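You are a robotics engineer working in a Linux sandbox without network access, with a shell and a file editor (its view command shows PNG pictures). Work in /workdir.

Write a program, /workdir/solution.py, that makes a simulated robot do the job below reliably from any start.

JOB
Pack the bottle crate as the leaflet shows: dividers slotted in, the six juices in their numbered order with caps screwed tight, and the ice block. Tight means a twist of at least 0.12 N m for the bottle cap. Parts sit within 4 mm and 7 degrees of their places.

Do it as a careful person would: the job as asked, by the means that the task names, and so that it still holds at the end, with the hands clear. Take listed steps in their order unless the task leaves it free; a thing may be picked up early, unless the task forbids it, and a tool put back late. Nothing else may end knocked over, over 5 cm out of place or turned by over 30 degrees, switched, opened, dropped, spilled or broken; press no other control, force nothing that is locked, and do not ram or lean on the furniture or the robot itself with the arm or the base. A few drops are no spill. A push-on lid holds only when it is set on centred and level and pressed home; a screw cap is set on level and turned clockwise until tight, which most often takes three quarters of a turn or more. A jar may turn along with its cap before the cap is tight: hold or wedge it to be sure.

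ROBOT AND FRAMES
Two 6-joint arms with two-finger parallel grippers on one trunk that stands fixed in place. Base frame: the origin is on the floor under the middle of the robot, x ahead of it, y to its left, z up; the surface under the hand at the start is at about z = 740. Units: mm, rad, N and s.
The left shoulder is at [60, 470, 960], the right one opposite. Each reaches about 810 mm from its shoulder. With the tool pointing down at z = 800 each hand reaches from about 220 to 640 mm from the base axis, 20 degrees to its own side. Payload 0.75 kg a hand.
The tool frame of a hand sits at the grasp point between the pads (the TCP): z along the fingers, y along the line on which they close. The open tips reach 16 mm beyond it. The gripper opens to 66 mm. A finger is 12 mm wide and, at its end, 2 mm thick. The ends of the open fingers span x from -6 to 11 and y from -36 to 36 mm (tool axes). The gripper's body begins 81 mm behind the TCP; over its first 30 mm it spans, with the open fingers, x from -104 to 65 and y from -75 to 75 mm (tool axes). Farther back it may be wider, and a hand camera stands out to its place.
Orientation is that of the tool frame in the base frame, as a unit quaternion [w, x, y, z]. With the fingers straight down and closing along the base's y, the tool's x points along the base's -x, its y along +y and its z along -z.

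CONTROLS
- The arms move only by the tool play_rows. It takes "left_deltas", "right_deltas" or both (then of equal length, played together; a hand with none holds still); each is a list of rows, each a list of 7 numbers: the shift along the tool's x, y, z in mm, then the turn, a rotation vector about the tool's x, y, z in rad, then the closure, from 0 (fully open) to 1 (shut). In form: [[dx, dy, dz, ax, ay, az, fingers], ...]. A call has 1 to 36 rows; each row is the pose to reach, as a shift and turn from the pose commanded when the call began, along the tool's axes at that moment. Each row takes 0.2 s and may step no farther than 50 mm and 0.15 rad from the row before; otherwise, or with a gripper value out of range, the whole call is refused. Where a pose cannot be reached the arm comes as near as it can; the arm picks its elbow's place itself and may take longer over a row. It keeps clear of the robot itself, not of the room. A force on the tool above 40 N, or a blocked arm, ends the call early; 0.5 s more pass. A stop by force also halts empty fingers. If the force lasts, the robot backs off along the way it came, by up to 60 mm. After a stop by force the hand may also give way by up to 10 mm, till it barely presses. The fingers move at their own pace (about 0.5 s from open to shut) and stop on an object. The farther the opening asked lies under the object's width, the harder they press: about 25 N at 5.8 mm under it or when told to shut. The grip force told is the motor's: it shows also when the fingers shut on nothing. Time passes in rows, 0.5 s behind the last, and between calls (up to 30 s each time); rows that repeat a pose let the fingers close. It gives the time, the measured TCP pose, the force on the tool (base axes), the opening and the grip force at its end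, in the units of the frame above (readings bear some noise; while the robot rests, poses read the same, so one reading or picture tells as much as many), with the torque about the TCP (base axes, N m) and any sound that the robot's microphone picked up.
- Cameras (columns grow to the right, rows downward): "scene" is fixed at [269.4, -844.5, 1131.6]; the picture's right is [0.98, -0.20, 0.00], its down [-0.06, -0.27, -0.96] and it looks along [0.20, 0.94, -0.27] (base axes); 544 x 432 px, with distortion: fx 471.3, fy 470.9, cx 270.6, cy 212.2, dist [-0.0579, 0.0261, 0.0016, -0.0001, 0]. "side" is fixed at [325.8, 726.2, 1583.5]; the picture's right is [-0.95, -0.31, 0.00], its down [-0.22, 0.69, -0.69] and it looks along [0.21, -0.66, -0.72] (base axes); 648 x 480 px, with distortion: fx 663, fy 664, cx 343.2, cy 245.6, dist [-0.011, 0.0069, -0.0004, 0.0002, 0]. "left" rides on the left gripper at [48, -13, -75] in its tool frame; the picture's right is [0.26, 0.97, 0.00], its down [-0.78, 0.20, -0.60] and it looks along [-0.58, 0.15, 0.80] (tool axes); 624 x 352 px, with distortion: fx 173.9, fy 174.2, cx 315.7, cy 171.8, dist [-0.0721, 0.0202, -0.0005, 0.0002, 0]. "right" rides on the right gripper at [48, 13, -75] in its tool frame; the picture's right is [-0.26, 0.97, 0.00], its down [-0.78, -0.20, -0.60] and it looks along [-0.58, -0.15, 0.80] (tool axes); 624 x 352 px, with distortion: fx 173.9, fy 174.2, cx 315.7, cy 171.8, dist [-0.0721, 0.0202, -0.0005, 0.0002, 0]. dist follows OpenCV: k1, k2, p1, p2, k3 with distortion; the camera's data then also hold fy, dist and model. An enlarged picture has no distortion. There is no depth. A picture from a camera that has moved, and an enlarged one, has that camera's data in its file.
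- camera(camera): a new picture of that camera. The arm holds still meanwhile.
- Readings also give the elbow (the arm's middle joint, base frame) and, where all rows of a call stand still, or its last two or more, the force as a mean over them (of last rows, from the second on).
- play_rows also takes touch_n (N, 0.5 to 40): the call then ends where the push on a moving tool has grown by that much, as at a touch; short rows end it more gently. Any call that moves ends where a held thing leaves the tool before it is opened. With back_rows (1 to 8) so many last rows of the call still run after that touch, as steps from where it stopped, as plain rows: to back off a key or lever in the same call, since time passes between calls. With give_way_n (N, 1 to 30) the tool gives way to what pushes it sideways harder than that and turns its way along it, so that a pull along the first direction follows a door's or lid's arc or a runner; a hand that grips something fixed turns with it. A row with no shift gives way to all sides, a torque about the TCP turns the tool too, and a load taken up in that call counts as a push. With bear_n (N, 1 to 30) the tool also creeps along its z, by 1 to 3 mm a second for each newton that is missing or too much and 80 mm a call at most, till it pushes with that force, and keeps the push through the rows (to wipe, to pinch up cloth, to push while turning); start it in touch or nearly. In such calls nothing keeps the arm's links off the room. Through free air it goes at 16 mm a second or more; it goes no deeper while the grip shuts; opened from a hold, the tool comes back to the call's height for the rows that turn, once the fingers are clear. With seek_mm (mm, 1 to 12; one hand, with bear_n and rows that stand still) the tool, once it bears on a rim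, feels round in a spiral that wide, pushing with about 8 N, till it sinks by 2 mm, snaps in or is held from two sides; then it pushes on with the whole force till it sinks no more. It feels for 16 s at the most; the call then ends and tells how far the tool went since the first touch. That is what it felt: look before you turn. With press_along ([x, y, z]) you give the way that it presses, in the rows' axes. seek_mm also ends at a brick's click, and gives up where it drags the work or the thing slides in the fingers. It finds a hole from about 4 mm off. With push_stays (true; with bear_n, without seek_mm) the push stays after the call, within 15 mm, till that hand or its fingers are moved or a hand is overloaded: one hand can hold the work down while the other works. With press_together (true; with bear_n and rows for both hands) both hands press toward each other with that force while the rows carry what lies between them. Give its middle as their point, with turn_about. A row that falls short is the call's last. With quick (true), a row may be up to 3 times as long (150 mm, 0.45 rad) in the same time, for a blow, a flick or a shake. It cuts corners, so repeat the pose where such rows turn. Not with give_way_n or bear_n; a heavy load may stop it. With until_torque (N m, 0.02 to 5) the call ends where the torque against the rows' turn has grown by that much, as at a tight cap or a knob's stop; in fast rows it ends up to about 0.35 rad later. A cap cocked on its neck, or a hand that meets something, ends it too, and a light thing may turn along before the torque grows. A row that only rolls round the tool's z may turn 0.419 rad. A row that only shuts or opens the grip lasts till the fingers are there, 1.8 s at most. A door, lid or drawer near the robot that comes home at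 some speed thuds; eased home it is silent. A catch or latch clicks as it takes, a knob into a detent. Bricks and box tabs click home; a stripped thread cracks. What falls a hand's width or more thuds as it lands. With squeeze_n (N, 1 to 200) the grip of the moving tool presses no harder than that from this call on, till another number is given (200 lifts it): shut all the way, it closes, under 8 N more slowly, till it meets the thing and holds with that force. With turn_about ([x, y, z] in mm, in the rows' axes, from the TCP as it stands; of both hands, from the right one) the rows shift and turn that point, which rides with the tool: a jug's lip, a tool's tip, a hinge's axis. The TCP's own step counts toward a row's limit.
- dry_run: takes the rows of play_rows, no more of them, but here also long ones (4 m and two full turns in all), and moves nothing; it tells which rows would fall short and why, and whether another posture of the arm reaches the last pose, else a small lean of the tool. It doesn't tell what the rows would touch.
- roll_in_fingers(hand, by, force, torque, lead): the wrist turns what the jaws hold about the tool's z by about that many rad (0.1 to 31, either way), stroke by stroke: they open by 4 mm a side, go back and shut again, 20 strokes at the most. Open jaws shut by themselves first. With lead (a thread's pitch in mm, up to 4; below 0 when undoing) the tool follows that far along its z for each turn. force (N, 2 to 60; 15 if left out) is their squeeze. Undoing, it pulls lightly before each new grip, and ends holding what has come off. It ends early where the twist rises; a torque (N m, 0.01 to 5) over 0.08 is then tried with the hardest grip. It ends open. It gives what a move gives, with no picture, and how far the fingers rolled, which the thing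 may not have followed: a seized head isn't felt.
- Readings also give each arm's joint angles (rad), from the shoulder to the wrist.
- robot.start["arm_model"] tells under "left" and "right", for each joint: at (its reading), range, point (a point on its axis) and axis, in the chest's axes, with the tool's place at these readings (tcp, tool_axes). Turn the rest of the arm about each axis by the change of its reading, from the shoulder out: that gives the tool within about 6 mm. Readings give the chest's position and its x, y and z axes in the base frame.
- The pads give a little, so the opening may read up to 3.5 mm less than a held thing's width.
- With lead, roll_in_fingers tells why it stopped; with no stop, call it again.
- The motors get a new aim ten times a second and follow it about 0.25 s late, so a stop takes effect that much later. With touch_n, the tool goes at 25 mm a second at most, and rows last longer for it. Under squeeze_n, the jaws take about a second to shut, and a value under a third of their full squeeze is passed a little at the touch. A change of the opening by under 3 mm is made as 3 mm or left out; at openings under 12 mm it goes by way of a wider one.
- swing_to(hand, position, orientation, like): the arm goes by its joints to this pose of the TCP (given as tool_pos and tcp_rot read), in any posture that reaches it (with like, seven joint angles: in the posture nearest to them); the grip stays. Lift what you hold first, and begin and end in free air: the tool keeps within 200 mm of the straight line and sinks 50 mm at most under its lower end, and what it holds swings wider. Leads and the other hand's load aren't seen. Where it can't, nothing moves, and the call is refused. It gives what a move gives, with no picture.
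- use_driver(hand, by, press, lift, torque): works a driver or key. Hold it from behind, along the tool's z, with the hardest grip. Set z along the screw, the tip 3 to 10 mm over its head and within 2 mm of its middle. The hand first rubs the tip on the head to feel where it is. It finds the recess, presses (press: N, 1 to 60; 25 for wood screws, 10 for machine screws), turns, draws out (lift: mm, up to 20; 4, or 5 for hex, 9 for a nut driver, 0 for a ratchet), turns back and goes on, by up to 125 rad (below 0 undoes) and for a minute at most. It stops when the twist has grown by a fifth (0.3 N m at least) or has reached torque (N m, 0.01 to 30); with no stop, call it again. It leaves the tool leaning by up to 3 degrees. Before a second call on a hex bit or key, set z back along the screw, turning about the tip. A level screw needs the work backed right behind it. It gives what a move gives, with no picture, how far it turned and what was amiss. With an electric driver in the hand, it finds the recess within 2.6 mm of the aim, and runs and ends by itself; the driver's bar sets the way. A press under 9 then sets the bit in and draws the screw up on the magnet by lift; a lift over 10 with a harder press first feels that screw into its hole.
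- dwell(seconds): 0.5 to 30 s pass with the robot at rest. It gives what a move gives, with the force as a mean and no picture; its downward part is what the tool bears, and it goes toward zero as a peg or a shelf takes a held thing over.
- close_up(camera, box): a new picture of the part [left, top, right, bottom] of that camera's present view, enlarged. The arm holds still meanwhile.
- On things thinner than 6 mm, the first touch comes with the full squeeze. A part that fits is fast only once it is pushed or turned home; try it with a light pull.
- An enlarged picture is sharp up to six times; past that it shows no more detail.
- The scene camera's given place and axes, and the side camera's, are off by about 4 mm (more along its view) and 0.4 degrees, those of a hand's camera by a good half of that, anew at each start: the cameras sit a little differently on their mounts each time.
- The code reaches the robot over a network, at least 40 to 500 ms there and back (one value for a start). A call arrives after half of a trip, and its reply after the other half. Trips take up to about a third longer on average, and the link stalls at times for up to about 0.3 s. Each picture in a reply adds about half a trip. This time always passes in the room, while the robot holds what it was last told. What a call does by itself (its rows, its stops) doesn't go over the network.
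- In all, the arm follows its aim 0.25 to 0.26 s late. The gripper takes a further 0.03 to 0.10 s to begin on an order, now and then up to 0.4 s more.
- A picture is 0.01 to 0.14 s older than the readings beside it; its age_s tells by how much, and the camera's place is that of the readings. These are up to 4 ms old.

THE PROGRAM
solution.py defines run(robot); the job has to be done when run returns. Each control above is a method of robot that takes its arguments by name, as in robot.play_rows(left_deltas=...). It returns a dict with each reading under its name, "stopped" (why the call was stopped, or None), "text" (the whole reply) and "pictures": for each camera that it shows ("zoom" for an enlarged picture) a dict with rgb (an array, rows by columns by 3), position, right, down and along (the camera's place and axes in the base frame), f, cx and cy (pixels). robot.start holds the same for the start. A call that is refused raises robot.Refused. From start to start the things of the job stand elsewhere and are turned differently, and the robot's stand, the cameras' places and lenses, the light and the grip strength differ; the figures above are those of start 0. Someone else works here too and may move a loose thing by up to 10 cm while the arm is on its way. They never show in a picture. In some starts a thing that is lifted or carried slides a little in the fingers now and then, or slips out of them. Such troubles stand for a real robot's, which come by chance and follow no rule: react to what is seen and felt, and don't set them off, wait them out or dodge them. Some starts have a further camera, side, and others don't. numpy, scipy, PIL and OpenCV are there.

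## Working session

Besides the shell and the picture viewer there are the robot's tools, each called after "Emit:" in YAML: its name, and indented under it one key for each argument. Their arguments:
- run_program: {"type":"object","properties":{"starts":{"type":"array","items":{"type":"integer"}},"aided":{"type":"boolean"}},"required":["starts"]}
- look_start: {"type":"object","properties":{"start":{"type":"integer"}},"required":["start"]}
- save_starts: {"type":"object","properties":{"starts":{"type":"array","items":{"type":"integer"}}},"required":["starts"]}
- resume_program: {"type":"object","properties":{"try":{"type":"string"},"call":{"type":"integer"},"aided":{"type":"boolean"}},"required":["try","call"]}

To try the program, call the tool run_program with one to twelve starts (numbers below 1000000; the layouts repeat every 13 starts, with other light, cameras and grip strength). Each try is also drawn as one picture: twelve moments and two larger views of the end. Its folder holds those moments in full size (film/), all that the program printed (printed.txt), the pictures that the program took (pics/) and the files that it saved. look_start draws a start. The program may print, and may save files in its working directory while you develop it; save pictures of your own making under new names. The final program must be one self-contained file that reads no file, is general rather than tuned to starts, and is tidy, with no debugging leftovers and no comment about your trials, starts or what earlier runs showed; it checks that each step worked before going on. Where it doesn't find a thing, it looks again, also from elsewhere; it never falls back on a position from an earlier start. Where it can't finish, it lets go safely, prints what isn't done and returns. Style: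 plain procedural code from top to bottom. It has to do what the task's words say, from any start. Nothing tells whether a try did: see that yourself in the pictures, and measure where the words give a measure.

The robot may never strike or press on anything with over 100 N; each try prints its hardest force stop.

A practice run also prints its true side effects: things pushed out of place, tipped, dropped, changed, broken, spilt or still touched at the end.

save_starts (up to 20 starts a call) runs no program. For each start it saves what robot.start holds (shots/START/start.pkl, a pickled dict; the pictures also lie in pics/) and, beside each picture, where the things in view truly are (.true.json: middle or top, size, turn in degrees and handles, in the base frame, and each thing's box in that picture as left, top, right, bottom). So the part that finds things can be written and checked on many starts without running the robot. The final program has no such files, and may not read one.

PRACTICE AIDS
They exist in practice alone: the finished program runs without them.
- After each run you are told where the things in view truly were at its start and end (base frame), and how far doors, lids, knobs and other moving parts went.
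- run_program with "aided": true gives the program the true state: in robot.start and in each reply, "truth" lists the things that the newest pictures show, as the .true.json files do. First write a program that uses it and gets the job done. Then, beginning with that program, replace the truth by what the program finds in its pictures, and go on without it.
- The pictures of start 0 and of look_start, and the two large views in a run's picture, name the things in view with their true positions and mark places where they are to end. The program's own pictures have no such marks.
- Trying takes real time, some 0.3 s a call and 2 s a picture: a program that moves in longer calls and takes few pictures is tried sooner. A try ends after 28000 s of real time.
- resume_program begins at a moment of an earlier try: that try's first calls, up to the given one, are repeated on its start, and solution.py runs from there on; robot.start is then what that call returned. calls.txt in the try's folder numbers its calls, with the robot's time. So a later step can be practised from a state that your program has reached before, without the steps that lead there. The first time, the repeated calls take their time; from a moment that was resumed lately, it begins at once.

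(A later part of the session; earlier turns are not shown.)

```bash
cd /workdir; cat src/p1_base.py src/p2_shapes.py src/p3_fit.py
```

```text
"""Pack the juice crate: dividers, bottles, caps and ice block, in the leaflet's order.

Lengths are in mm, angles in rad, poses are 4 x 4 matrices in the base frame.
"""
import heapq
import itertools
import math

import cv2
import numpy as np
from scipy.spatial import cKDTree
from scipy.spatial.distance import cdist
from scipy.spatial.transform import Rotation

cv2.setNumThreads(1)


class Trouble(Exception):
    """A step did not work out."""


# ---------------------------------------------------------------- geometry

PI = math.pi
DEG = PI / 180


def rot_y(a):
    c, s = math.cos(a), math.sin(a)
    return np.array([[c, 0, s], [0, 1, 0], [-s, 0, c]])


def rot_z(a):
    c, s = math.cos(a), math.sin(a)
    return np.array([[c, -s, 0], [s, c, 0], [0, 0, 1]])


def rot(vector):
    return cv2.Rodrigues(np.asarray(vector, float))[0]


def rotvec(R):
    v = np.array([R[2, 1] - R[1, 2], R[0, 2] - R[2, 0], R[1, 0] - R[0, 1]]) / 2
    s, c = math.sqrt(v @ v), (R[0, 0] + R[1, 1] + R[2, 2] - 1) / 2
    if c < -0.9:
        return Rotation.from_matrix(R[:3, :3]).as_rotvec()
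    return v if s < 1e-9 else v * (math.atan2(s, c) / s)


def pose(R=None, p=(0, 0, 0)):
    T = np.eye(4)
    T[:3, 3] = p
    if R is not None:
        T[:3, :3] = R
    return T


def shift(x, y, z):
    return pose(None, (x, y, z))


def upright(x, y, z, yaw=0.0):
    return pose(rot_z(yaw), (x, y, z))


def inv(T):
    return pose(T[:3, :3].T, -T[:3, :3].T @ T[:3, 3])


def apply(T, P):
    return np.dot(P, T[:3, :3].T) + T[:3, 3]


def nudge(T, step, pivot):
    """T turned by step[3:] about the pivot and shifted by step[:3]."""
    R = rot(step[3:])
    return pose(R, pivot + step[:3] - R @ pivot) @ T


def between(A, B, f):
    return pose(A[:3, :3] @ rot(f * rotvec(A[:3, :3].T @ B[:3, :3])), A[:3, 3] + f * (B[:3, 3] - A[:3, 3]))


def norm(v):
    return math.sqrt(np.dot(v, v))


def cross(a, b):
    return a[..., [1, 2, 0]] * b[..., [2, 0, 1]] - a[..., [2, 0, 1]] * b[..., [1, 2, 0]]


def wrap(a, period=2 * PI):
    return (a + period / 2) % period - period / 2


def yaw_of(T):
    return math.atan2(T[1, 0] - T[0, 1], T[0, 0] + T[1, 1])


def tilt_of(T):
    return math.acos(min(1.0, T[2, 2]))


def angle_between(A, B):
    return norm(rotvec(A[:3, :3].T @ B[:3, :3]))


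def tool_at(p, heading=0.0, lean=0.0):
    """A tool that points down and leans its fingers toward the heading, its camera behind them."""
    return pose(rot_z(heading) @ rot_y(PI - lean), p)


# ---------------------------------------------------------------- the arms' kinematics

SIDE = {"left": 1.0, "right": -1.0}
OTHER = {"left": "right", "right": "left"}
SHOULDER = {hand: np.array([60.0, 470.0 * s, 960.0]) for hand, s in SIDE.items()}
UPPER, BEND, FORE, WRIST = 305.85, 0.19595, 300.0, 199.7
Q_LOW = np.array([-2.9, -1.7, 0.1, -2.6, 0.25, -2.9])
Q_HIGH = np.array([2.9, 1.19, 3.0, 2.6, 2.12, 2.9])
REACH = 599.0
OPENING = 66.0
TIP, PAD = 16.0, 10.0


def chain(hand, q):
    """Tool pose, elbow and wrist at the six joint angles."""
    s = -SIDE[hand]
    waist = rot_z(s * q[0])
    elbow = SHOULDER[hand] + waist @ rot_y(q[1] + BEND)[:, 2] * UPPER
    fore = waist @ rot_y(q[1] + q[2])
    wrist = elbow + fore[:, 2] * FORE
    R = fore @ rot_z(s * q[3]) @ rot_y(q[4]) @ rot_z(s * q[5])
    return pose(R, wrist + R[:, 2] * WRIST), elbow, wrist


def forward(hand, q):
    return chain(hand, q)[0]


def inverse(hand, T, reach=REACH):
    """Joint angles for a tool pose, with the wrist bent downward; None if there are none."""
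    s = -SIDE[hand]
    d = T[:3, 3] - T[:3, 2] * WRIST - SHOULDER[hand]
    out = math.hypot(d[0], d[1])
    span = math.hypot(out, d[2])
    if span > reach or out < 130:
        return None
    heading = math.atan2(d[1], d[0])
    bend = math.acos(min(1.0, (span ** 2 - UPPER ** 2 - FORE ** 2) / (2 * UPPER * FORE)))
    upper = math.atan2(out, d[2]) - math.atan2(FORE * math.sin(bend), UPPER + FORE * math.cos(bend))
    M = (rot_z(heading) @ rot_y(upper + bend)).T @ T[:3, :3]
    q = np.array([s * heading, upper - BEND, bend + BEND, s * math.atan2(M[1, 2], M[0, 2]),
                  math.acos(max(-1.0, min(1.0, M[2, 2]))), s * math.atan2(M[2, 1], -M[2, 0])])
    return q if reach > REACH or ((q > Q_LOW).all() and (q < Q_HIGH).all()) else None


# ---------------------------------------------------------------- the things' shapes
# Each thing's frame lies in the middle of its foot, z up. The crate has its ice
# compartment toward +x and its label toward -y.

TABLE = 740.0
FLOOR = 6.0
CELLS = {n + 1: (-72.0 + 56 * (n % 3), -28.0 + 56 * (n // 3)) for n in range(6)}
SEATS = {"long": [upright(-16, 0, FLOOR)],
         "short": [upright(-44, 0, FLOOR, PI / 2), upright(12, 0, FLOOR, PI / 2)],
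         "ice": [upright(85, 0, FLOOR, PI / 2)]}
RACK_SLOTS = {"short a": -36.0, "short b": 0.0, "long": 36.0}
HALF_LENGTH = {"long": 81.5, "short": 53.5, "ice": 50.0}
HEIGHT = {"crate": 66.0, "long": 58.0, "short": 58.0, "bottle": 128.0, "cap": 16.0, "ice": 88.0, "rack": 22.0}
CAP_RADIUS = 16.5
NECK_RADIUS = 13.3


def block(x0, x1, y0, y1, z0, z1):
    return [[x0, y0, z0], [x1, y1, z1]]


def centred(hx, hy, z0, z1):
    return block(-hx, hx, -hy, hy, z0, z1)


RAILS = [block(-50, 50, y + s * 5.5 - 3, y + s * 5.5 + 3, 6, 22) for y in RACK_SLOTS.values() for s in (-1, 1)]
SOLIDS = {kind: np.array(blocks, float) for kind, blocks in {
    "crate": [block(-106, 106, -62, -54, 0, 66), block(-106, 106, 54, 62, 0, 66), block(-106, -98, -62, 62, 0, 66),
              block(98, 106, -62, 62, 0, 66), block(66, 72, -62, 62, 0, 66), centred(106, 62, 0, FLOOR)],
    "rack": [centred(60.3, 53.2, 0, 6)] + RAILS,
    "long": [centred(81.5, 2, 0, 58)],
    "short": [centred(53.5, 2, 0, 58)],
    "ice": [centred(49, 10, 0, 87)],
    "bottle": [centred(23.3, 15, 0, 89), centred(15, 23.3, 0, 89), centred(20.3, 20.3, 0, 89), centred(15, 15, 88, 96),
               centred(11.8, 5, 88, 128), centred(5, 11.8, 88, 128), centred(9, 9, 88, 128)],
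    "cap": [centred(15, 6.3, 0, 16), centred(6.3, 15, 0, 16), centred(11.5, 11.5, 0, 16)],
}.items()}
EXTENT = {kind: norm(blocks[:, 1].max(0) - blocks[:, 0].min(0)) / 2 for kind, blocks in SOLIDS.items()}

# Slices of a finger: from z, to z, half width, inner face, outer face (beyond the half opening).
FINGER = [(8, 16, 7.5, 0, 5.5), (0, 8, 10, 0.8, 9), (-12, 0, 14, 1.6, 15), (-28, -12, 19.5, 2.8, 21),
          (-60, -28, 28, 4.4, 28), (-78, -60, 22, 7, 28)]
FINGER_X = 3.0
HAND_BODY = np.array([block(-25, 25, -75, 75, -100, -75), block(-112, 35, -24, 24, -140, -95), block(40, 64, -25, 25, -95, -70),
                      block(-34, 34, -34, 34, -230, -95)], float)


def finger_blocks(width):
    return np.array([block(FINGER_X - hx, FINGER_X + hx, *sorted((s * (width / 2 + a), s * (width / 2 + b))), z0, z1)
                     for z0, z1, hx, a, b in FINGER for s in (-1, 1)])


def segment(a, b, step=3.0):
    """Points along a straight edge, each followed by the edge's direction."""
    a, b = np.array(a, float), np.array(b, float)
    n = max(1, int(norm(b - a) / step))
    return np.hstack([a + (np.arange(n)[:, None] + 0.5) / n * (b - a), np.ones((n, 1)) * (b - a) / norm(b - a)])


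def finger_edges():
    """The outline of the open fingers as their own camera sees it."""
    parts = []
    for s in (-1, 1):
        far, near = np.array([-1.88, s * 33.26, TIP]), np.array([8.55, s * 33.26, TIP])
        far_edge, near_edge = np.array([-0.322, s * 0.08, -1]), np.array([0.193, s * 0.468, -1])
        parts += [segment(far + 3 * far_edge, far + 22 * far_edge, 0.7), segment(near + near_edge, near + 22 * near_edge, 0.7),
                  segment(0.85 * far + 0.15 * near, 0.1 * far + 0.9 * near, 0.4)]
    return np.vstack(parts)


def outline(half, radius, z, step=2.5):
    """Points round a level square with rounded corners (a circle if half == radius)."""
    core, parts = half - radius, []
    n = max(2, int(radius * PI / 2 / step))
    for k in range(4):
        a = (np.arange(n) + 0.5) / n * PI / 2
        arc = np.c_[core + radius * np.cos(a), core + radius * np.sin(a), np.full(n, z), -np.sin(a), np.cos(a), np.zeros(n)]
        part = np.vstack([arc, segment((half, -core, z), (half, core, z), step)]) if core else arc
        parts.append((part.reshape(-1, 3) @ rot_z(k * PI / 2).T).reshape(-1, 6))
    return np.vstack(parts)


def facing(edge, eye, rise=0.0):
    """The part of an outline whose wall, sloping inward by rise, is turned to the eye."""
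    normal = np.c_[edge[:, 4], -edge[:, 3], np.full(len(edge), rise)]
    sight = eye - edge[:, :3]
    return edge[(normal * sight).sum(1) > 0.06 * np.linalg.norm(sight, axis=1)]


def rounded_silhouette(a, b, radius, eye, outward=(), step=2.5):
    """Where the eye's rays graze a cylinder from a to b, on the side given by the outward directions."""
    a, b = np.array(a, float), np.array(b, float)
    axis = (b - a) / norm(b - a)
    to_eye = eye - a - axis * ((eye - a) @ axis)
    if norm(to_eye) < 1.05 * radius:
        return []
    u, c = to_eye / norm(to_eye), radius / norm(to_eye)
    normals = [c * u + s * math.sqrt(1 - c * c) * cross(axis, u) for s in (-1, 1)]
    return [segment(a + radius * n, b + radius * n, step) for n in normals if all(n @ o >= 0 for o in outward)]


def box_edges(lo, hi, step=3.0, margin=2.0):
    parts = []
    for i in range(3):
        if hi[i] - lo[i] > 3 * margin:
            for u in (lo, hi):
                for v in (lo, hi):
                    a = np.zeros(3)
                    a[(i + 1) % 3], a[(i + 2) % 3] = u[(i + 1) % 3], v[(i + 2) % 3]
                    parts.append(segment(a + np.eye(3)[i] * (lo[i] + margin), a + np.eye(3)[i] * (hi[i] - margin), step))
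    return parts


def plate_edges(kind):
    h, parts = HALF_LENGTH[kind], []
    slots, z0, z1 = ((-28, 28), 30, 54) if kind == "long" else ((0,), 4, 28)
    stops = [-h] + list(slots) + [h]
    broken = [(a + 5, b - 5) for a, b in zip(stops, stops[1:])]
    for y in (-2, 2):
        parts += [segment((a, y, 58), (b, y, 58)) for a, b in (broken if kind == "long" else [(4 - h, h - 4)])]
        parts += [segment((a, y, 0), (b, y, 0)) for a, b in (broken if kind == "short" else [(4 - h, h - 4)])]
        parts += [segment((x, y, 4), (x, y, 54), 2.0) for x in (-h, h)]
    return parts


def crate_edges():
    parts = box_edges((-106, -62, 0), (106, 62, 66))
    parts += [segment((-96, y, 66), (96, y, 66)) for y in (-54, 54)]
    return parts + [segment((x, -52, 66), (x, 52, 66)) for x in (-98, 66, 72, 98)]


def rack_edges():
    parts = box_edges((-60.3, -53.2, 0), (60.3, 53.2, 6))
    return parts + [segment((lo[0] + 2, y, 22), (hi[0] - 2, y, 22), 5.0) for lo, hi in RAILS for y in (lo[1], hi[1])]


SHARP_EDGES = {"crate": np.vstack(crate_edges()), "rack": np.vstack(rack_edges()),
               "long": np.vstack(plate_edges("long")), "short": np.vstack(plate_edges("short"))}
BODY_CORNER = 10.0
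BOTTLE_RINGS = [(outline(23.4, BODY_CORNER, 1.0), 0.0), (outline(24.1, BODY_CORNER, 47.6), 0.0), (outline(24.1, BODY_CORNER, 85.7), 0.0),
                (outline(15.3, 15.3, 104.3), 0.5)]
SHOULDER_RING, NECK_TOP = outline(23.4, BODY_CORNER, 90.0), outline(12.9, 12.9, 127.8, 1.5)
CAP_TOP, CAP_FOOT = outline(16.4, 16.4, 15.7, 1.5), outline(16.5, 16.5, 0.2, 1.5)
ICE_ROUND = 5.0


def edges_of(kind, eye):
    """Edge points of a thing as seen from the eye, both in the thing's frame."""
    if kind in SHARP_EDGES:
        return SHARP_EDGES[kind]
    if kind == "cap":
        return np.vstack([CAP_TOP, facing(CAP_FOOT, eye)] + rounded_silhouette((0, 0, 1), (0, 0, 15), CAP_RADIUS, eye, (), 1.5))
    if kind == "bottle":
        parts = [NECK_TOP, facing(SHOULDER_RING * (1, 1, 1, -1, -1, 1), eye, 0.0)] + [facing(ring, eye, rise) for ring, rise in BOTTLE_RINGS]
        parts += rounded_silhouette((0, 0, 108), (0, 0, 126), NECK_RADIUS, eye)
        c = 23.5 - BODY_CORNER
        for x in (-1, 1):
            for y in (-1, 1):
                parts += rounded_silhouette((c * x, c * y, 5), (c * x, c * y, 88), BODY_CORNER, eye, ((x, 0, 0), (0, y, 0)))
        return np.vstack(parts)
    half, middle, axes, parts = np.array([50, 11, 44]) - ICE_ROUND, np.array([0, 0, 44]), np.eye(3), []
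    for i in range(3):
        for s in (-1, 1):
            for t in (-1, 1):
                u, v = s * axes[(i + 1) % 3], t * axes[(i + 2) % 3]
                a = middle + (u + v) * half
                parts += rounded_silhouette(a - axes[i] * half, a + axes[i] * half, ICE_ROUND, eye, (u, v), 2.0)
    return np.vstack(parts)


# ---------------------------------------------------------------- fitting shapes to pictures
# A view is a picture with its camera's pose "T"; a thing has a "kind" and a pose "T".
# Both carry "slack": how far (mm, rad) the fit may shift and turn them.

STANDING = (8, 8, 0.3, 0.002, 0.002, 0.15)
LOOSE = (8, 8, 8, 0.15, 0.15, 0.15)
FIXED = (0.01,) * 3 + (1e-4,) * 3
CALIBRATED = (1.2, 1.2, 1.2, 0.004, 0.004, 0.004)
UNCALIBRATED = (12, 12, 12, 0.07, 0.07, 0.07)


def pixels(view, P):
    Y = apply(inv(view["T"]), P)
    return Y[..., :2] / np.maximum(Y[..., 2:], 1.0) * view["f"] + view["c"], Y


def in_frame(view, u, Y, margin=3):
    h, w = view["rgb"].shape[:2]
    return (Y[..., 2] > 20) & (u[..., 0] > margin) & (u[..., 0] < w - 1 - margin) & (u[..., 1] > margin) & (u[..., 1] < h - 1 - margin)


def grid_pixels(view, grid, P):
    """Row and column, in the picture with a rim of one pixel, of the points P shifted to each place of the grid."""
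    back = inv(view["T"])
    x, y, z = apply(back, grid).T.astype(np.float32)[..., None] + (back[:3, :3] @ P.T).astype(np.float32)[:, None]
    scale = np.float32(view["f"]) / np.maximum(z, np.float32(0.01))
    return tuple(np.clip(v * scale + np.float32(c + 1.5), 0, size + 1).astype(np.int32)
                 for v, c, size in zip((y, x), view["c"][::-1], view["rgb"].shape))


def lookup(image, u):
    u = np.asarray(u, np.float32)
    return cv2.remap(image, u[..., 0], u[..., 1], cv2.INTER_LINEAR, borderValue=0)


def gradients(view):
    if "gradients" not in view:
        soft = np.log(cv2.GaussianBlur(view["rgb"].astype(np.float32), (0, 0), 0.8) + 25)
        view["gradients"] = cv2.Sobel(soft, cv2.CV_32F, 1, 0) / 8, cv2.Sobel(soft, cv2.CV_32F, 0, 1) / 8
    return view["gradients"]


def hidden(P, eye, T, blocks, shrink=0.3):
    """Which points have one of the blocks between them and the eye."""
    back = inv(T)
    eye = apply(back, eye)
    d = (apply(back, P) - eye).T[:, None]
    d = 1 / np.where(np.abs(d) < 1e-9, 1e-9, d).astype(np.float32)
    a, b = ((side - eye).T[..., None].astype(np.float32) * d for side in (blocks[:, 0] + shrink, blocks[:, 1] - shrink))
    enter, leave = np.minimum(a, b).max(0), np.maximum(a, b).min(0)
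    return ((np.minimum(leave, 1) > enter) & (leave > 0)).any(0)


def unhidden(view, P, others):
    """Which points lie in the picture, behind neither the hands nor the other things."""
    eye = view["T"][:3, 3]
    seen = in_frame(view, *pixels(view, P))
    for T, blocks in view["hands"]:
        seen[seen] = ~hidden(P[seen], eye, view["T"] @ T, blocks, -1.0)
    if seen.any():
        middle = P.mean(0)
        ray, size = middle - eye, np.linalg.norm(P - middle, axis=1).max()
        for other in others:
            d = other["T"][:3, 3] + other["T"][:3, 2] * HEIGHT[other["kind"]] / 2 - eye
            if norm(d - ray * min(max(d @ ray / (ray @ ray), 0), 1)) < size + EXTENT[other["kind"]]:
                seen[seen] = ~hidden(P[seen], eye, other["T"], SOLIDS[other["kind"]])
    return seen


def seen_edges(view, thing, others):
    edges = thing["edges"] if "edges" in thing else edges_of(thing["kind"], apply(inv(thing["T"]), view["T"][:3, 3]))
    return edges[unhidden(view, apply(thing["T"], edges[:, :3]), others)]


def project_edges(view, T, edges):
    P = apply(T, edges[:, :3])
    u, Y = pixels(view, P)
    t = pixels(view, P + 0.5 * edges[:, 3:] @ T[:3, :3].T)[0] - u
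    t /= np.linalg.norm(t, axis=1, keepdims=True) + 1e-9
    return P, Y, u, np.c_[-t[:, 1], t[:, 0]]


def match_edges(view, u, n, reach):
    """Distance along each normal to the likeliest edge of that direction, and that edge's strength."""
    s = np.arange(-reach, reach + 0.01, 0.5 if reach < 7 else 1.0)
    gx, gy = (lookup(g, u[:, None] + s[None, :, None] * n[:, None]) for g in gradients(view))
    nx, ny = n[:, None, :1].astype(np.float32), n[:, None, 1:].astype(np.float32)
    across, along = (np.sqrt(g * g @ np.ones(3, np.float32)) for g in (gx * nx + gy * ny, gy * nx - gx * ny))
    strength = np.maximum(across - along, 0)
    strength[:, 1:-1] *= (across[:, 1:-1] >= across[:, :-2]) & (across[:, 1:-1] > across[:, 2:])
    strength[:, [0, -1]] = 0
    merit = np.minimum(strength, 0.05 + 0.1 * strength) * np.exp(-0.5 * (s / (0.7 * reach)) ** 2)
    i, j = np.arange(len(u)), np.clip(merit.argmax(1), 1, len(s) - 2)
    curve = np.minimum(across[i, j - 1] - 2 * across[i, j] + across[i, j + 1], -1e-9)
    return s[j] + (s[1] - s[0]) * np.clip(0.5 * (across[i, j - 1] - across[i, j + 1]) / curve, -1, 1), strength[i, j]


def fit(views, things, others=(), reaches=(10, 8, 6, 4, 3, 2.5, 2.5)):
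    """Move views and things, within their slack, till the things' edges lie on the pictures' edges.

    Each thing gets a "score" (the share of its visible edges that was found), a "count" of
    visible edge points and a "spread" (the uncertainty of its pose).
    """
    items = list(views) + list(things)
    others = [t for t in things if t["kind"] in SOLIDS] + [o for o in others if all(o.get("name") != t.get("name") for t in things)]
    pivots = [apply(v["T"], (0, 0, 90)) for v in views] + [apply(t["T"], (0, 0, HEIGHT.get(t["kind"], 0) / 2)) for t in things]
    prior = 1 / np.concatenate([item["slack"] for item in items]) ** 2
    moved, edges = np.zeros(len(prior)), {}
    for turn, reach in enumerate(reaches):
        rows, errors, weights, owners = [], [], [], []
        for i, view in enumerate(views):
            for k, thing in enumerate(things, len(views)):
                if turn % 3 == 0:
                    edges[i, k] = seen_edges(view, thing, others)
                if len(edges[i, k]) < 3:
                    continue
                P, Y, u, n = project_edges(view, thing["T"], edges[i, k])
                error, strength = match_edges(view, u, n, reach)
                G = (np.c_[n, -(n * Y[:, :2]).sum(1) / Y[:, 2]] * view["f"] / Y[:, 2:]) @ view["T"][:3, :3].T
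                J = np.zeros((len(P), len(prior)))
                J[:, 6 * i:6 * i + 6] = -np.c_[G, cross(P - pivots[i], G)]
                J[:, 6 * k:6 * k + 6] = np.c_[G, cross(P - pivots[k], G)]
                rows.append(J)
                errors.append(error)
                weights.append(np.clip((strength - 0.005) / 0.012, 0, 1))
                owners.append(np.full(len(P), k))
        if not rows:
            for thing in things:
                thing.update(score=0.0, count=0, spread=np.array(thing["slack"], float))
            return
        J, error, weight, owner = np.vstack(rows), np.concatenate(errors), np.concatenate(weights), np.concatenate(owners)
        step = np.zeros(len(prior))
        for scale in (0.6, 0.45, 0.35, 0.3):
            w = 0.5 * weight / (1 + ((error - J @ step) / (scale * reach + 0.3)) ** 2) ** 2
            H = (J.T * w) @ J + np.diag(prior)
            step = np.linalg.solve(H, (J.T * w) @ error - prior * moved)
        moved += step
        for k, item in enumerate(items):
            item["T"] = nudge(item["T"], step[6 * k:6 * k + 6], pivots[k])
            pivots[k] = pivots[k] + step[6 * k:6 * k + 3]
    found = weight * (np.abs(error - J @ step) < 1.3)
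    spread = np.sqrt(np.diag(np.linalg.inv(H)))
    for k, thing in enumerate(things, len(views)):
        count = int((owner == k).sum())
        thing.update(score=float(found[owner == k].sum() / max(count, 20)), count=count, spread=spread[6 * k:6 * k + 6])


def edge_maps(view, blur):
    """Edge strength for eight directions, smeared so that a near miss counts."""
    if ("maps", blur) not in view:
        gx, gy = gradients(view)
        xx, xy, yy = (cv2.transform(p, np.ones((1, 3))) for p in (gx * gx, gx * gy, gy * gy))
        maps = []
        for a in np.arange(8) * PI / 8:
            across = np.maximum(xx * math.cos(a) ** 2 + xy * math.sin(2 * a) + yy * math.sin(a) ** 2, 0)
            strength = np.clip(np.sqrt(across) - 1.5 * np.sqrt(np.maximum(xx + yy - across, 0)) - 0.003, 0, 0.03) / 0.03
            strength = cv2.dilate(strength, np.ones((2 * blur - 1, 2 * blur - 1), np.uint8))
            maps.append(cv2.GaussianBlur(strength, (0, 0), blur))
        maps = np.array(maps)
        view["maps", blur] = np.pad((maps - 0.6 * maps.mean(0)).astype(np.float16), ((0, 0), (1, 1), (1, 1)))
    return view["maps", blur]


def sweep(views, thing, radius, yaws=(0.0,), others=(), step=2.0, blur=2, keep=3, parts=None):
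    """The likeliest poses of a thing, slid over the table within the radius and turned by the yaws."""
    line = np.arange(-(radius // step), radius // step + 1) * step
    grid = np.array([(x, y, 0) for x in line for y in line if x * x + y * y <= radius ** 2 + 1])
    others = [o for o in others if o.get("name") != thing.get("name")]
    found = []
    for yaw in yaws:
        T = nudge(thing["T"], np.array([0, 0, 0, 0, 0, yaw]), thing["T"][:3, 3])
        group = [dict(kind=kind, T=T @ offset) for kind, offset in parts or [(thing["kind"], np.eye(4))]]
        total, count = np.zeros(len(grid)), 0
        for view in views:
            for member in group:
                edges = seen_edges(view, member, group + others)
                edges = edges[::1 + len(edges) * len(group) // 130]
                if len(edges):
                    P, _, _, n = project_edges(view, member["T"], edges)
                    direction = np.rint(np.arctan2(n[:, 1], n[:, 0]) / (PI / 8)).astype(int) % 8
                    total += edge_maps(view, blur)[(direction, *grid_pixels(view, grid, P))].sum(1, dtype=np.float32)
                    count += len(edges)
        total /= count + 20
        for _ in range(keep):
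            best = total.argmax()
            found.append((total[best], shift(*grid[best]) @ T))
            total[np.linalg.norm(grid - grid[best], axis=1) < 2.5 * step] = -1
    return [T for _, T in sorted(found, key=lambda item: -item[0])[:keep]]
```

```bash
cd /workdir; cat src/p4_arm.py src/p5_plan.py src/p6_calibrate.py
```

```text
# ---------------------------------------------------------------- moving the arms
# The motors' readings differ from the true joint angles by an "offset" per joint. The joints
# also sag and stick, so every command is set ahead of the wanted angles by that much.

MOUNT = {"left": pose(rot([-0.5436, -0.4197, 1.2653]), [47.46, -12.39, -74.52]),
         "right": pose(rot([-0.4477, -0.5841, 1.7595]), [47.29, 12.31, -75.47])}
MASS = {"bottle": 0.22, "ice": 0.17, "long": 0.02, "short": 0.02, "cap": 0.0, "crate": 0.0}

link = {}
arms = {}
world = {}


def connect(robot):
    link.update(robot=robot, now=robot.start, lenses=robot.start["pictures"], clutter=np.zeros((0, 3)))
    world.clear()
    for hand in SIDE:
        aim = pose(Rotation.from_quat(np.roll(robot.start[hand + "_tcp_rot"], -1)).as_matrix(), robot.start[hand + "_tool_pos"])
        arms[hand] = dict(offset=np.zeros(6), mount=MOUNT[hand], aim=aim, aim_known=False, closure=0.0, held=None, grip=None)


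def call(control, **arguments):
    try:
        link["now"] = getattr(link["robot"], control)(**arguments)
    except link["robot"].Refused as refusal:
        raise Trouble(f"{control} was refused: {refusal}") from None
    return link["now"]


def width(hand):
    return link["now"][hand + "_width"]


def joints(hand):
    """True joint angles: the readings, sharpened by the finer reading of the tool's place, and their offsets."""
    q = np.delete(np.array(link["now"][hand + "_joint angles"], float), 2)
    p = forward(hand, q)[:3, 3]
    J = np.array([(forward(hand, q + d)[:3, 3] - p) / 1e-4 for d in 1e-4 * np.eye(6)]).T
    return q + J.T @ np.linalg.solve(J @ J.T + 1e4 * np.eye(3), link["now"][hand + "_tool_pos"] - p) + arms[hand]["offset"]


def tool(hand):
    return forward(hand, joints(hand))


def sag_and_friction(hand, q):
    """By how much each joint hangs under its load, and by how much it trails either way."""
    T, elbow, wrist = chain(hand, q)
    out = np.append((wrist - SHOULDER[hand])[:2], 0)
    load = MASS[world[arms[hand]["held"]]["kind"]] if arms[hand]["held"] else 0.0
    weights = ((0.88, elbow), (0.4, wrist), (0.9, wrist + 70 * T[:3, 2]), (load, T[:3, 3]))
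    shoulder_load, elbow_load = (9.81e-3 * sum(m * (p - o) @ out / norm(out) for m, p in weights) for o in (SHOULDER[hand], elbow))
    return (np.array([0, 2.55 * shoulder_load, 2.1 * elbow_load, 0, 1.5, 0]) / 1000,
            np.array([1.5, 1.5 * shoulder_load, 1.6 * max(elbow_load, 1.0), 3, 3, 2.5]) / 1000)


def play(hand, aims, **options):
    """Send commanded poses as rows; tells why the arm was stopped, or None."""
    arm, poses = arms[hand], []
    for aim in aims:
        last = poses[-1] if poses else arm["aim"]
        only_rolls = np.allclose(aim[:3, 2:], last[:3, 2:], 0, 1e-7)
        n = int(max(norm(aim[:3, 3] - last[:3, 3]) / 48, angle_between(aim, last) / (0.4 if only_rolls else 0.122))) + 1
        poses += [between(last, aim, (i + 1) / n) for i in range(n)]
    while poses:
        first = arm["aim"]
        count = next((i for i, T in enumerate(poses) if i == 36 or angle_between(first, T) > 2.7), len(poses))
        part, poses = poses[:count], poses[count:]
        steps = [inv(first) @ T for T in part]
        rows = [[*map(float, D[:3, 3]), *map(float, rotvec(D)), arm["closure"]] for D in steps]
        stopped = call("play_rows", **{hand + "_deltas": rows}, **options)["stopped"]
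        arm["aim"] = part[-1]
        if stopped:
            reached = forward(hand, joints(hand) - arm["offset"])
            way = [between(A, B, f) for A, B in zip([first] + part, part) for f in np.linspace(0, 1, 30)]
            arm.update(aim=min(way, key=lambda T: norm(T[:3, 3] - reached[:3, 3])), aim_known=False)
            return stopped
    return None


def follow(hand, path, **options):
    """Lead the arm through these true joint angles."""
    arm, q, aims = arms[hand], joints(hand), []
    sag, friction = sag_and_friction(hand, q)
    aimed = inverse(hand, arm["aim"], np.inf)
    lead = np.zeros(6) if aimed is None else np.clip((aimed + arm["offset"] - q + sag) / friction, -1, 1)
    for goal in path:
        lead, q = np.clip(lead + (goal - q) / 0.0015, -1, 1), goal
        sag, friction = sag_and_friction(hand, q)
        command = q - arm["offset"] - sag + lead * friction
        command[2] = max(command[2], BEND + 0.1)
        aims.append(forward(hand, command))
    return play(hand, aims, **options)


def fix_aim(hand):
    """After a stop the commanded pose is only guessed; a swing on the spot makes it known again."""
    arm, q = arms[hand], joints(hand)
    if not arm["aim_known"]:
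        q = q - arm["offset"] - sag_and_friction(hand, q)[0]
        aim = forward(hand, q)
        call("swing_to", hand=hand, position=aim[:3, 3].tolist(), like=np.insert(q, 2, 0).tolist(),
             orientation=np.roll(Rotation.from_matrix(aim[:3, :3]).as_quat(), 1).tolist())
        arm.update(aim=aim, aim_known=True)


def slide(hand, goal, step=25.0, **options):
    """Move the tool on a straight line."""
    start = tool(hand)
    n = int(max(norm(goal[:3, 3] - start[:3, 3]) / step, angle_between(start, goal) / 0.09)) + 1
    path = [inverse(hand, between(start, goal, (i + 1) / n), REACH + 5) for i in range(n)]
    if any(q is None for q in path):
        raise Trouble(f"the {hand} arm does not reach")
    return follow(hand, path, **options)


def settle(hand, goal, within=0.8, tries=3):
    for _ in range(tries):
        if norm(tool(hand)[:3, 3] - goal[:3, 3]) > within or angle_between(tool(hand), goal) > 0.008:
            slide(hand, goal)


def set_fingers(hand, opening, **options):
    arms[hand]["closure"] = float(np.clip(1 - opening / OPENING, 0, 1))
    play(hand, [arms[hand]["aim"]], **options)
    return width(hand)


# ---------------------------------------------------------------- taking pictures

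def camera_pose(hand, q):
    return forward(hand, q) @ arms[hand]["mount"]


def hand_blocks(hand, eye_pose):
    return inv(eye_pose) @ tool(hand), np.vstack([finger_blocks(width(hand)), HAND_BODY])


def zoom(hand, box):
    """An undistorted view of that part of a hand camera's picture."""
    picture = link["robot"].close_up(camera=hand, box=[int(v) for v in box])["pictures"]["zoom"]
    u, _, vt = np.linalg.svd(np.array([picture["right"], picture["down"], picture["along"]], float).T)
    read = inverse(hand, pose(u @ vt, picture["position"]) @ inv(MOUNT[hand]), np.inf)
    T = camera_pose(hand, read + arms[hand]["offset"])
    return dict(rgb=picture["rgb"], f=picture["f"], c=np.array([picture["cx"], picture["cy"]]), T=T, believed=T, hand=hand, read=read,
                slack=CALIBRATED, hands=[(inv(arms[hand]["mount"]), finger_blocks(width(hand))), hand_blocks(OTHER[hand], T)])


def zoom_on(hand, points, margin=12.0):
    """A view that holds these points, with a margin in mm round them."""
    lens = link["lenses"][hand]
    size = np.array(lens["rgb"].shape[1::-1])
    Y = apply(inv(camera_pose(hand, joints(hand))), points)
    Y[:, 2] = np.maximum(Y[:, 2], 40)
    x = np.clip(Y[:, :2] / Y[:, 2:], -1.6, 1.6)
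    r2 = (x * x).sum(1, keepdims=True)
    u = x * (1 + lens["dist"][0] * r2 + lens["dist"][1] * r2 * r2) * lens["f"] + (lens["cx"], lens["cy"])
    pad = margin * lens["f"] / Y[:, 2:]
    low, high = (u - pad).min(0), (u + pad).max(0)
    half = size / 2 * np.clip(((high - low) / size).max(), 1 / 6, 0.7)
    middle = np.clip((low + high) / 2, half, size - half)
    return zoom(hand, [*(middle - half), *(middle + half)])


def corners(thing):
    low, high = SOLIDS[thing["kind"]][:, 0].min(0), SOLIDS[thing["kind"]][:, 1].max(0)
    return apply(thing["T"], [(x, y, z) for x in (low[0], high[0]) for y in (low[1], high[1]) for z in (low[2], high[2])])


def looking_at(hand, point, heading, lean, distance, roll=0.0):
    """The tool pose that has the point in the part of the picture that the fingers leave free."""
    T = tool_at((0, 0, 0), heading, lean) @ upright(0, 0, 0, roll)
    return shift(*(np.asarray(point) - apply(T @ arms[hand]["mount"], distance * np.array([0, -0.45, 0.89])))) @ T


# ---------------------------------------------------------------- keeping clear
# Hands and carried things are sets of balls (x, y, z, radius); what they must not touch
# is a set of blocks whose upright edges are rounded.

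PLATFORM = (185.0, 838.0)
LEAFLET_FOOT, LEAFLET_SLOPE = 700.0, 0.7
ROUNDED = {kind: (blocks, np.zeros(len(blocks))) for kind, blocks in SOLIDS.items()}
ROUNDED["bottle"] = np.array([centred(14, 14, 0, 94), centred(5, 5, 94, 103), centred(0, 0, 103, 128)]), np.array([10, 15, 14])
ROUNDED["cap"] = np.array([centred(0, 0, 0, 16)]), np.array([CAP_RADIUS])
ROUNDED["ice"] = np.array([centred(46, 7, 0, 88)]), np.array([4])
BODY_BALLS = np.array([(x, y, -88, 17) for x in (-10, 10) for y in range(-60, 61, 20)]
                      + [(x, y, -116, 25) for x in (-40, -65, -90) for y in (-4, 4)]
                      + [(x, y, -83, 17) for x in (30, 52) for y in (-13, 13)]
                      + [(0, 0, z, 36) for z in (-120, -150, -175, -200)], float)


def finger_balls(opening):
    balls = []
    for h in (0, 4, 8, 13, 18, 24, 31, 38, 46, 55, 65, 78):
        inner, outer, n = 0.08 * h, min(2 + 0.467 * h, 28), 3 + int(h > 12) * 2
        for y, half in ((inner, min(5.4 + 0.32 * h, 28)), (outer, min(5.4 + 0.19 * h, 20))):
            balls += [(FINGER_X + x, s * (opening / 2 + y), TIP - h, 0) for x in np.linspace(-half, half, n) for s in (-1, 1)]
    return np.array(balls)


def thing_balls(kind):
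    if kind in ("bottle", "cap"):
        half, radius, levels = (24, BODY_CORNER, (0, 23, 46, 69, 92)) if kind == "bottle" else (CAP_RADIUS, CAP_RADIUS, (0, 16))
        points = np.vstack([outline(half, radius, z, 7.0) for z in levels])
    else:
        points = np.vstack(box_edges(SOLIDS[kind][:, 0].min(0), SOLIDS[kind][:, 1].max(0), 8.0, -4.0 * (kind == "crate")))
    return np.c_[points[:, :3], np.zeros(len(points))]


THING_BALLS = {kind: thing_balls(kind) for kind in SOLIDS}


def moved_balls(T, balls):
    return np.c_[apply(T, balls[:, :3]), balls[:, 3]]


def arm_balls(hand, q, fingers=None):
    """Balls for the forearm and the hand's body, followed by those given in the tool's frame."""
    T, elbow, wrist = chain(hand, q)
    forearm = np.c_[wrist + np.linspace(0.12, 1, 8)[:, None] * (elbow - wrist), np.full(8, 38)]
    return np.vstack([forearm, moved_balls(T, BODY_BALLS if fingers is None else np.vstack([BODY_BALLS, fingers]))])


def gap_to_things(balls, things, far=40.0):
    """The least distance between the balls and the things, at most far."""
    for thing in things:
        blocks, radius = ROUNDED[thing["kind"]]
        P = apply(inv(thing["T"]), balls[:, :3])
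        outside = np.maximum(blocks[:, 0].min(0) - P, P - blocks[:, 1].max(0)).max(1)
        near = outside - balls[:, 3] - radius.max() < far
        if near.any():
            d = np.maximum(np.maximum(blocks[:, 0] - P[near, None], P[near, None] - blocks[:, 1]), 0)
            d = np.hypot(np.maximum(np.hypot(d[..., 0], d[..., 1]) - radius, 0), d[..., 2])
            far = min(far, float((d.min(1) - balls[near, 3]).min()))
    return far


def gap_to_room(balls):
    """The least distance to the robot's platform and, for all but the fingers, to the table and the leaflet."""
    x, _, z, r = balls.T
    platform = np.hypot(np.maximum(x - PLATFORM[0], 0), np.maximum(z - PLATFORM[1], 0))
    leaflet = (LEAFLET_FOOT + LEAFLET_SLOPE * (z - TABLE) - x) / math.hypot(1, LEAFLET_SLOPE)
    return float((np.where(r > 0, np.minimum(platform, np.minimum(z - TABLE, leaflet)), platform) - r).min())


def gap_to_clutter(balls):
    """The least level distance between low balls and what stands on the table without being part of the job."""
    low = balls[balls[:, 2] - balls[:, 3] < TABLE + 75]
    if not len(low) or not len(link["clutter"]):
        return 120.0
    return min(120.0, float((link["clutter_tree"].query(low[:, :2], distance_upper_bound=160)[0] - low[:, 3]).min()))


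def gap_between_arms(balls, other_balls):
    return float((cdist(balls[:, :3], other_balls[:, :3]) - balls[:, 3:] - other_balls[:, 3]).min())


def coarse_arm(hand, q):
    fingers = np.array([(FINGER_X, y, z, r) for z, r in ((0, 18), (-28, 24), (-55, 30)) for y in (-36, 0, 36)], float)
    return arm_balls(hand, q, fingers)


def others_than(*names):
    return [thing for name, thing in world.items() if name not in names and all(arm["held"] != name for arm in arms.values())]


def clearance(hand, q, fingers, things):
    balls = arm_balls(hand, q, fingers)
    return min(gap_to_things(balls, things), gap_to_room(balls))


# ---------------------------------------------------------------- finding a way

def wrist_of(T):
    return T[:3, 3] - WRIST * T[:3, 2]


def swung(A, B, f, turn):
    """A pose between A and B: the wrist goes straight while the tool turns by so much about the vertical."""
    R = rot_z(f * turn) @ A[:3, :3] @ rot(f * rotvec(A[:3, :3].T @ rot_z(-turn) @ B[:3, :3]))
    return pose(R, (1 - f) * wrist_of(A) + f * wrist_of(B) + WRIST * R[:, 2])


def within_reach(hand, T):
    """T drawn level toward the shoulder as far as the arm needs."""
    d = wrist_of(T) - SHOULDER[hand]
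    out = math.sqrt(max((REACH - 3) ** 2 - d[2] ** 2, 0))
    return shift(*d[:2] * min(0.0, out / math.hypot(d[0], d[1]) - 1), 0) @ T


def joint_path(hand, q, legs, step=30.0):
    """Joint angles along legs (from, to, turn), close enough for rows; None if the arm can't follow them."""
    path = []
    for A, B, turn in legs:
        size = max(norm(B[:3, 3] - A[:3, 3]) / step, (abs(turn) + angle_between(pose(rot_z(turn)) @ A, B)) / 0.1)
        n = int(size + 0.95)
        for i in range(n):
            q, last = inverse(hand, within_reach(hand, swung(A, B, (i + 1) / n, turn))), q
            if q is None or np.abs(q - last).max() > 0.5:
                return None
            path.append(q)
    return path


def ways(hand, start, goal):
    """Ways from start to goal, the short and low ones first."""
    turn = yaw_of(goal @ inv(start))
    inward = np.array([300.0, 230.0 * SIDE[hand], 0])
    for detour in (None, 0.5, 1.0):
        for level in (0, 870, 910, 950, 990, 1030, 1080):
            A, B = (shift(0, 0, max(level - T[2, 3], 0)) @ T for T in (start, goal))
            for way_round in (turn, turn - math.copysign(2 * PI, turn)):
                middle = [(A, B, way_round)]
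                if detour:
                    M = swung(A, B, 0.5, way_round)
                    M = shift(*detour * (inward - M[:3, 3] * (1, 1, 0))) @ M
                    middle = [(A, M, way_round / 2), (M, B, way_round / 2)]
                yield [(start, A, 0.0)] + middle + [(B, goal, 0.0)]


def find_way(hand, q, goal, fingers, things):
    """Joint angles of a way on which the hand keeps its distance from the things, or None."""
    q_goal = inverse(hand, goal)
    if q_goal is None:
        return None
    ends = [(forward(hand, end)[:3, 3], min(0.6 * clearance(hand, end, fingers, things), 12.0)) for end in (q, q_goal)]
    for legs in ways(hand, forward(hand, q), goal):
        path = joint_path(hand, q, legs)
        if path is None:
            continue
        for step in [f * a + (1 - f) * b for a, b in zip([q] + path, path) for f in (0.5, 0)]:
            balls, place = arm_balls(hand, step, fingers), forward(hand, step)[:3, 3]
            needed = min(20.0, *(gap + 0.1 * max(norm(place - end) - 80, 0) for end, gap in ends))
            if min(gap_to_things(balls, things), gap_to_room(balls), gap_to_clutter(balls) + 60 * (needed < 20)) < needed:
                break
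        else:
            return path
    return None


def loaded_fingers(opening, kind=None, grip=None):
    fingers = finger_balls(opening)
    return fingers if kind is None else np.vstack([fingers, moved_balls(inv(grip), THING_BALLS[kind])])


def resting_pose(hand):
    return tool_at((290, 400 * SIDE[hand], 1040), -0.25 * SIDE[hand])


def make_room(hand, path):
    """Send the other arm to rest if it is near these joint angles."""
    other = coarse_arm(OTHER[hand], joints(OTHER[hand]))
    if any(gap_between_arms(coarse_arm(hand, q), other) < 35 for q in path):
        if norm(tool(OTHER[hand])[:3, 3] - resting_pose(OTHER[hand])[:3, 3]) > 30:
            travel(OTHER[hand], resting_pose(OTHER[hand]), polite=False)


def travel(hand, goal, polite=True):
    """Go to the goal through free air."""
    fix_aim(hand)
    arm = arms[hand]
    fingers = loaded_fingers(width(hand), world[arm["held"]]["kind"], arm["grip"]) if arm["held"] else finger_balls(width(hand))
    path = find_way(hand, joints(hand), goal, fingers, others_than())
    if path is None:
        raise Trouble(f"the {hand} arm finds no free way")
    if polite:
        make_room(hand, path)
    stopped = follow(hand, path) if path else None
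    if stopped or norm(tool(hand)[:3, 3] - goal[:3, 3]) > 20:
        raise Trouble(f"the {hand} arm was held up on its way: {stopped}")


# ---------------------------------------------------------------- calibrating the arms

OFFSET_SLACK = np.array([0.02, 0.015, 0.015, 0.05, 0.03, 0.05])
MOUNT_SLACK = np.array([0.4, 0.4, 0.4, 0.005, 0.005, 0.005])


def new_thing(name, kind, T, slack=STANDING):
    return dict(name=name, kind=kind, T=T, slack=slack, score=0.0, count=0)


def measure_mount(hand):
    """Place the camera on its hand by the outline of the open fingers."""
    view = dict(zoom(hand, (215, 100, 415, 212)), T=MOUNT[hand], hands=[], slack=(3, 3, 3, 0.005, 0.005, 0.005))
    fingers = dict(new_thing("fingers", "fingers", np.eye(4), FIXED), edges=finger_edges())
    fit([view], [fingers], reaches=(40, 30, 20, 14, 10, 6, 4, 3))
    if fingers["score"] > 0.75:
        arms[hand].update(mount=view["T"], measured_mount=view["T"])
    return fingers["score"] > 0.75


def sight_crate(view, guesses):
    """The crate as one view of uncertain pose shows it, or None."""
    best = None
    for T in guesses:
        for reaches in ((14, 12, 10, 8, 6, 4, 3, 2.5, 2.5), (6, 5, 4, 3, 2.5, 2.5)):
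            trial, crate = dict(view, slack=UNCALIBRATED), new_thing("crate", "crate", T, FIXED)
            fit([trial], [crate], reaches=reaches)
            crate.update(hand=view["hand"], read=view["read"], seen=inv(trial["T"]) @ crate["T"], merit=crate["score"] * crate["count"] ** 0.2)
            if crate["score"] > 0.5 and crate["count"] > 200 and (best is None or crate["merit"] > best["merit"]):
                best = crate
    return best


def search_crate(view, guess, radius, yaws):
    found = sweep([view], new_thing("crate", "crate", guess), radius, yaws, step=5.0, blur=3)
    return sight_crate(view, [T @ upright(0, 0, 0, half_turn) for T in found for half_turn in (0, PI)])


def calibrate(sightings):
    """Set the joint offsets and mounts that make all sightings of the crate agree; gives the crate's pose."""
    first = camera_pose(sightings[0]["hand"], sightings[0]["read"] + arms[sightings[0]["hand"]]["offset"]) @ sightings[0]["seen"]

    def unpack(x):
        found = {hand: (x[k:k + 6] * OFFSET_SLACK, nudge(arms[hand].get("measured_mount", MOUNT[hand]), x[k + 6:k + 12] * MOUNT_SLACK, np.array([0, 0, TIP])))
                 for hand, k in zip(SIDE, (0, 12))}
        return found, upright(first[0, 3] + 40 * x[24], first[1, 3] + 40 * x[25], TABLE, yaw_of(first) + 0.3 * x[26])

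    def misfits(x):
        found, crate = unpack(x)
        out = []
        for s in sightings:
            offset, mount = found[s["hand"]]
            D = inv(crate) @ forward(s["hand"], s["read"] + offset) @ mount @ s["seen"]
            turn = rotvec(D)
            turn = rotvec(D @ upright(0, 0, 0, PI)) if abs(turn[2]) > PI / 2 else turn
            out.append(np.r_[apply(D, (0, 0, 50)) - (0, 0, 50), turn / 0.0045])
        return np.array(out)

    x, weight = np.zeros(27), np.ones((len(sightings), 1))
    for _ in range(10):
        r = misfits(x)
        J = np.array([(weight * (misfits(x + d) - r)).ravel() / 1e-3 for d in 1e-3 * np.eye(27)]).T
        x -= np.linalg.solve(J.T @ J + np.eye(27), J.T @ (weight * r).ravel() + x)
        r = np.linalg.norm(misfits(x), axis=1, keepdims=True)
        weight = 1 / np.sqrt(1 + (r / 4) ** 2)
    found, crate = unpack(x)
    for s, misfit in zip(sightings, r.ravel()):
        s["misfit"] = misfit
    for hand, (offset, mount) in found.items():
        arms[hand].update(offset=offset, mount=mount)
    turned = sum(np.sign(math.cos(yaw_of(inv(crate) @ camera_pose(s["hand"], s["read"]) @ s["seen"]))) for s in sightings)
    return crate @ upright(0, 0, 0, PI * (turned < 0))


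def refresh(view):
    view["T"] = view["believed"] = camera_pose(view["hand"], view["read"] + arms[view["hand"]]["offset"])
```

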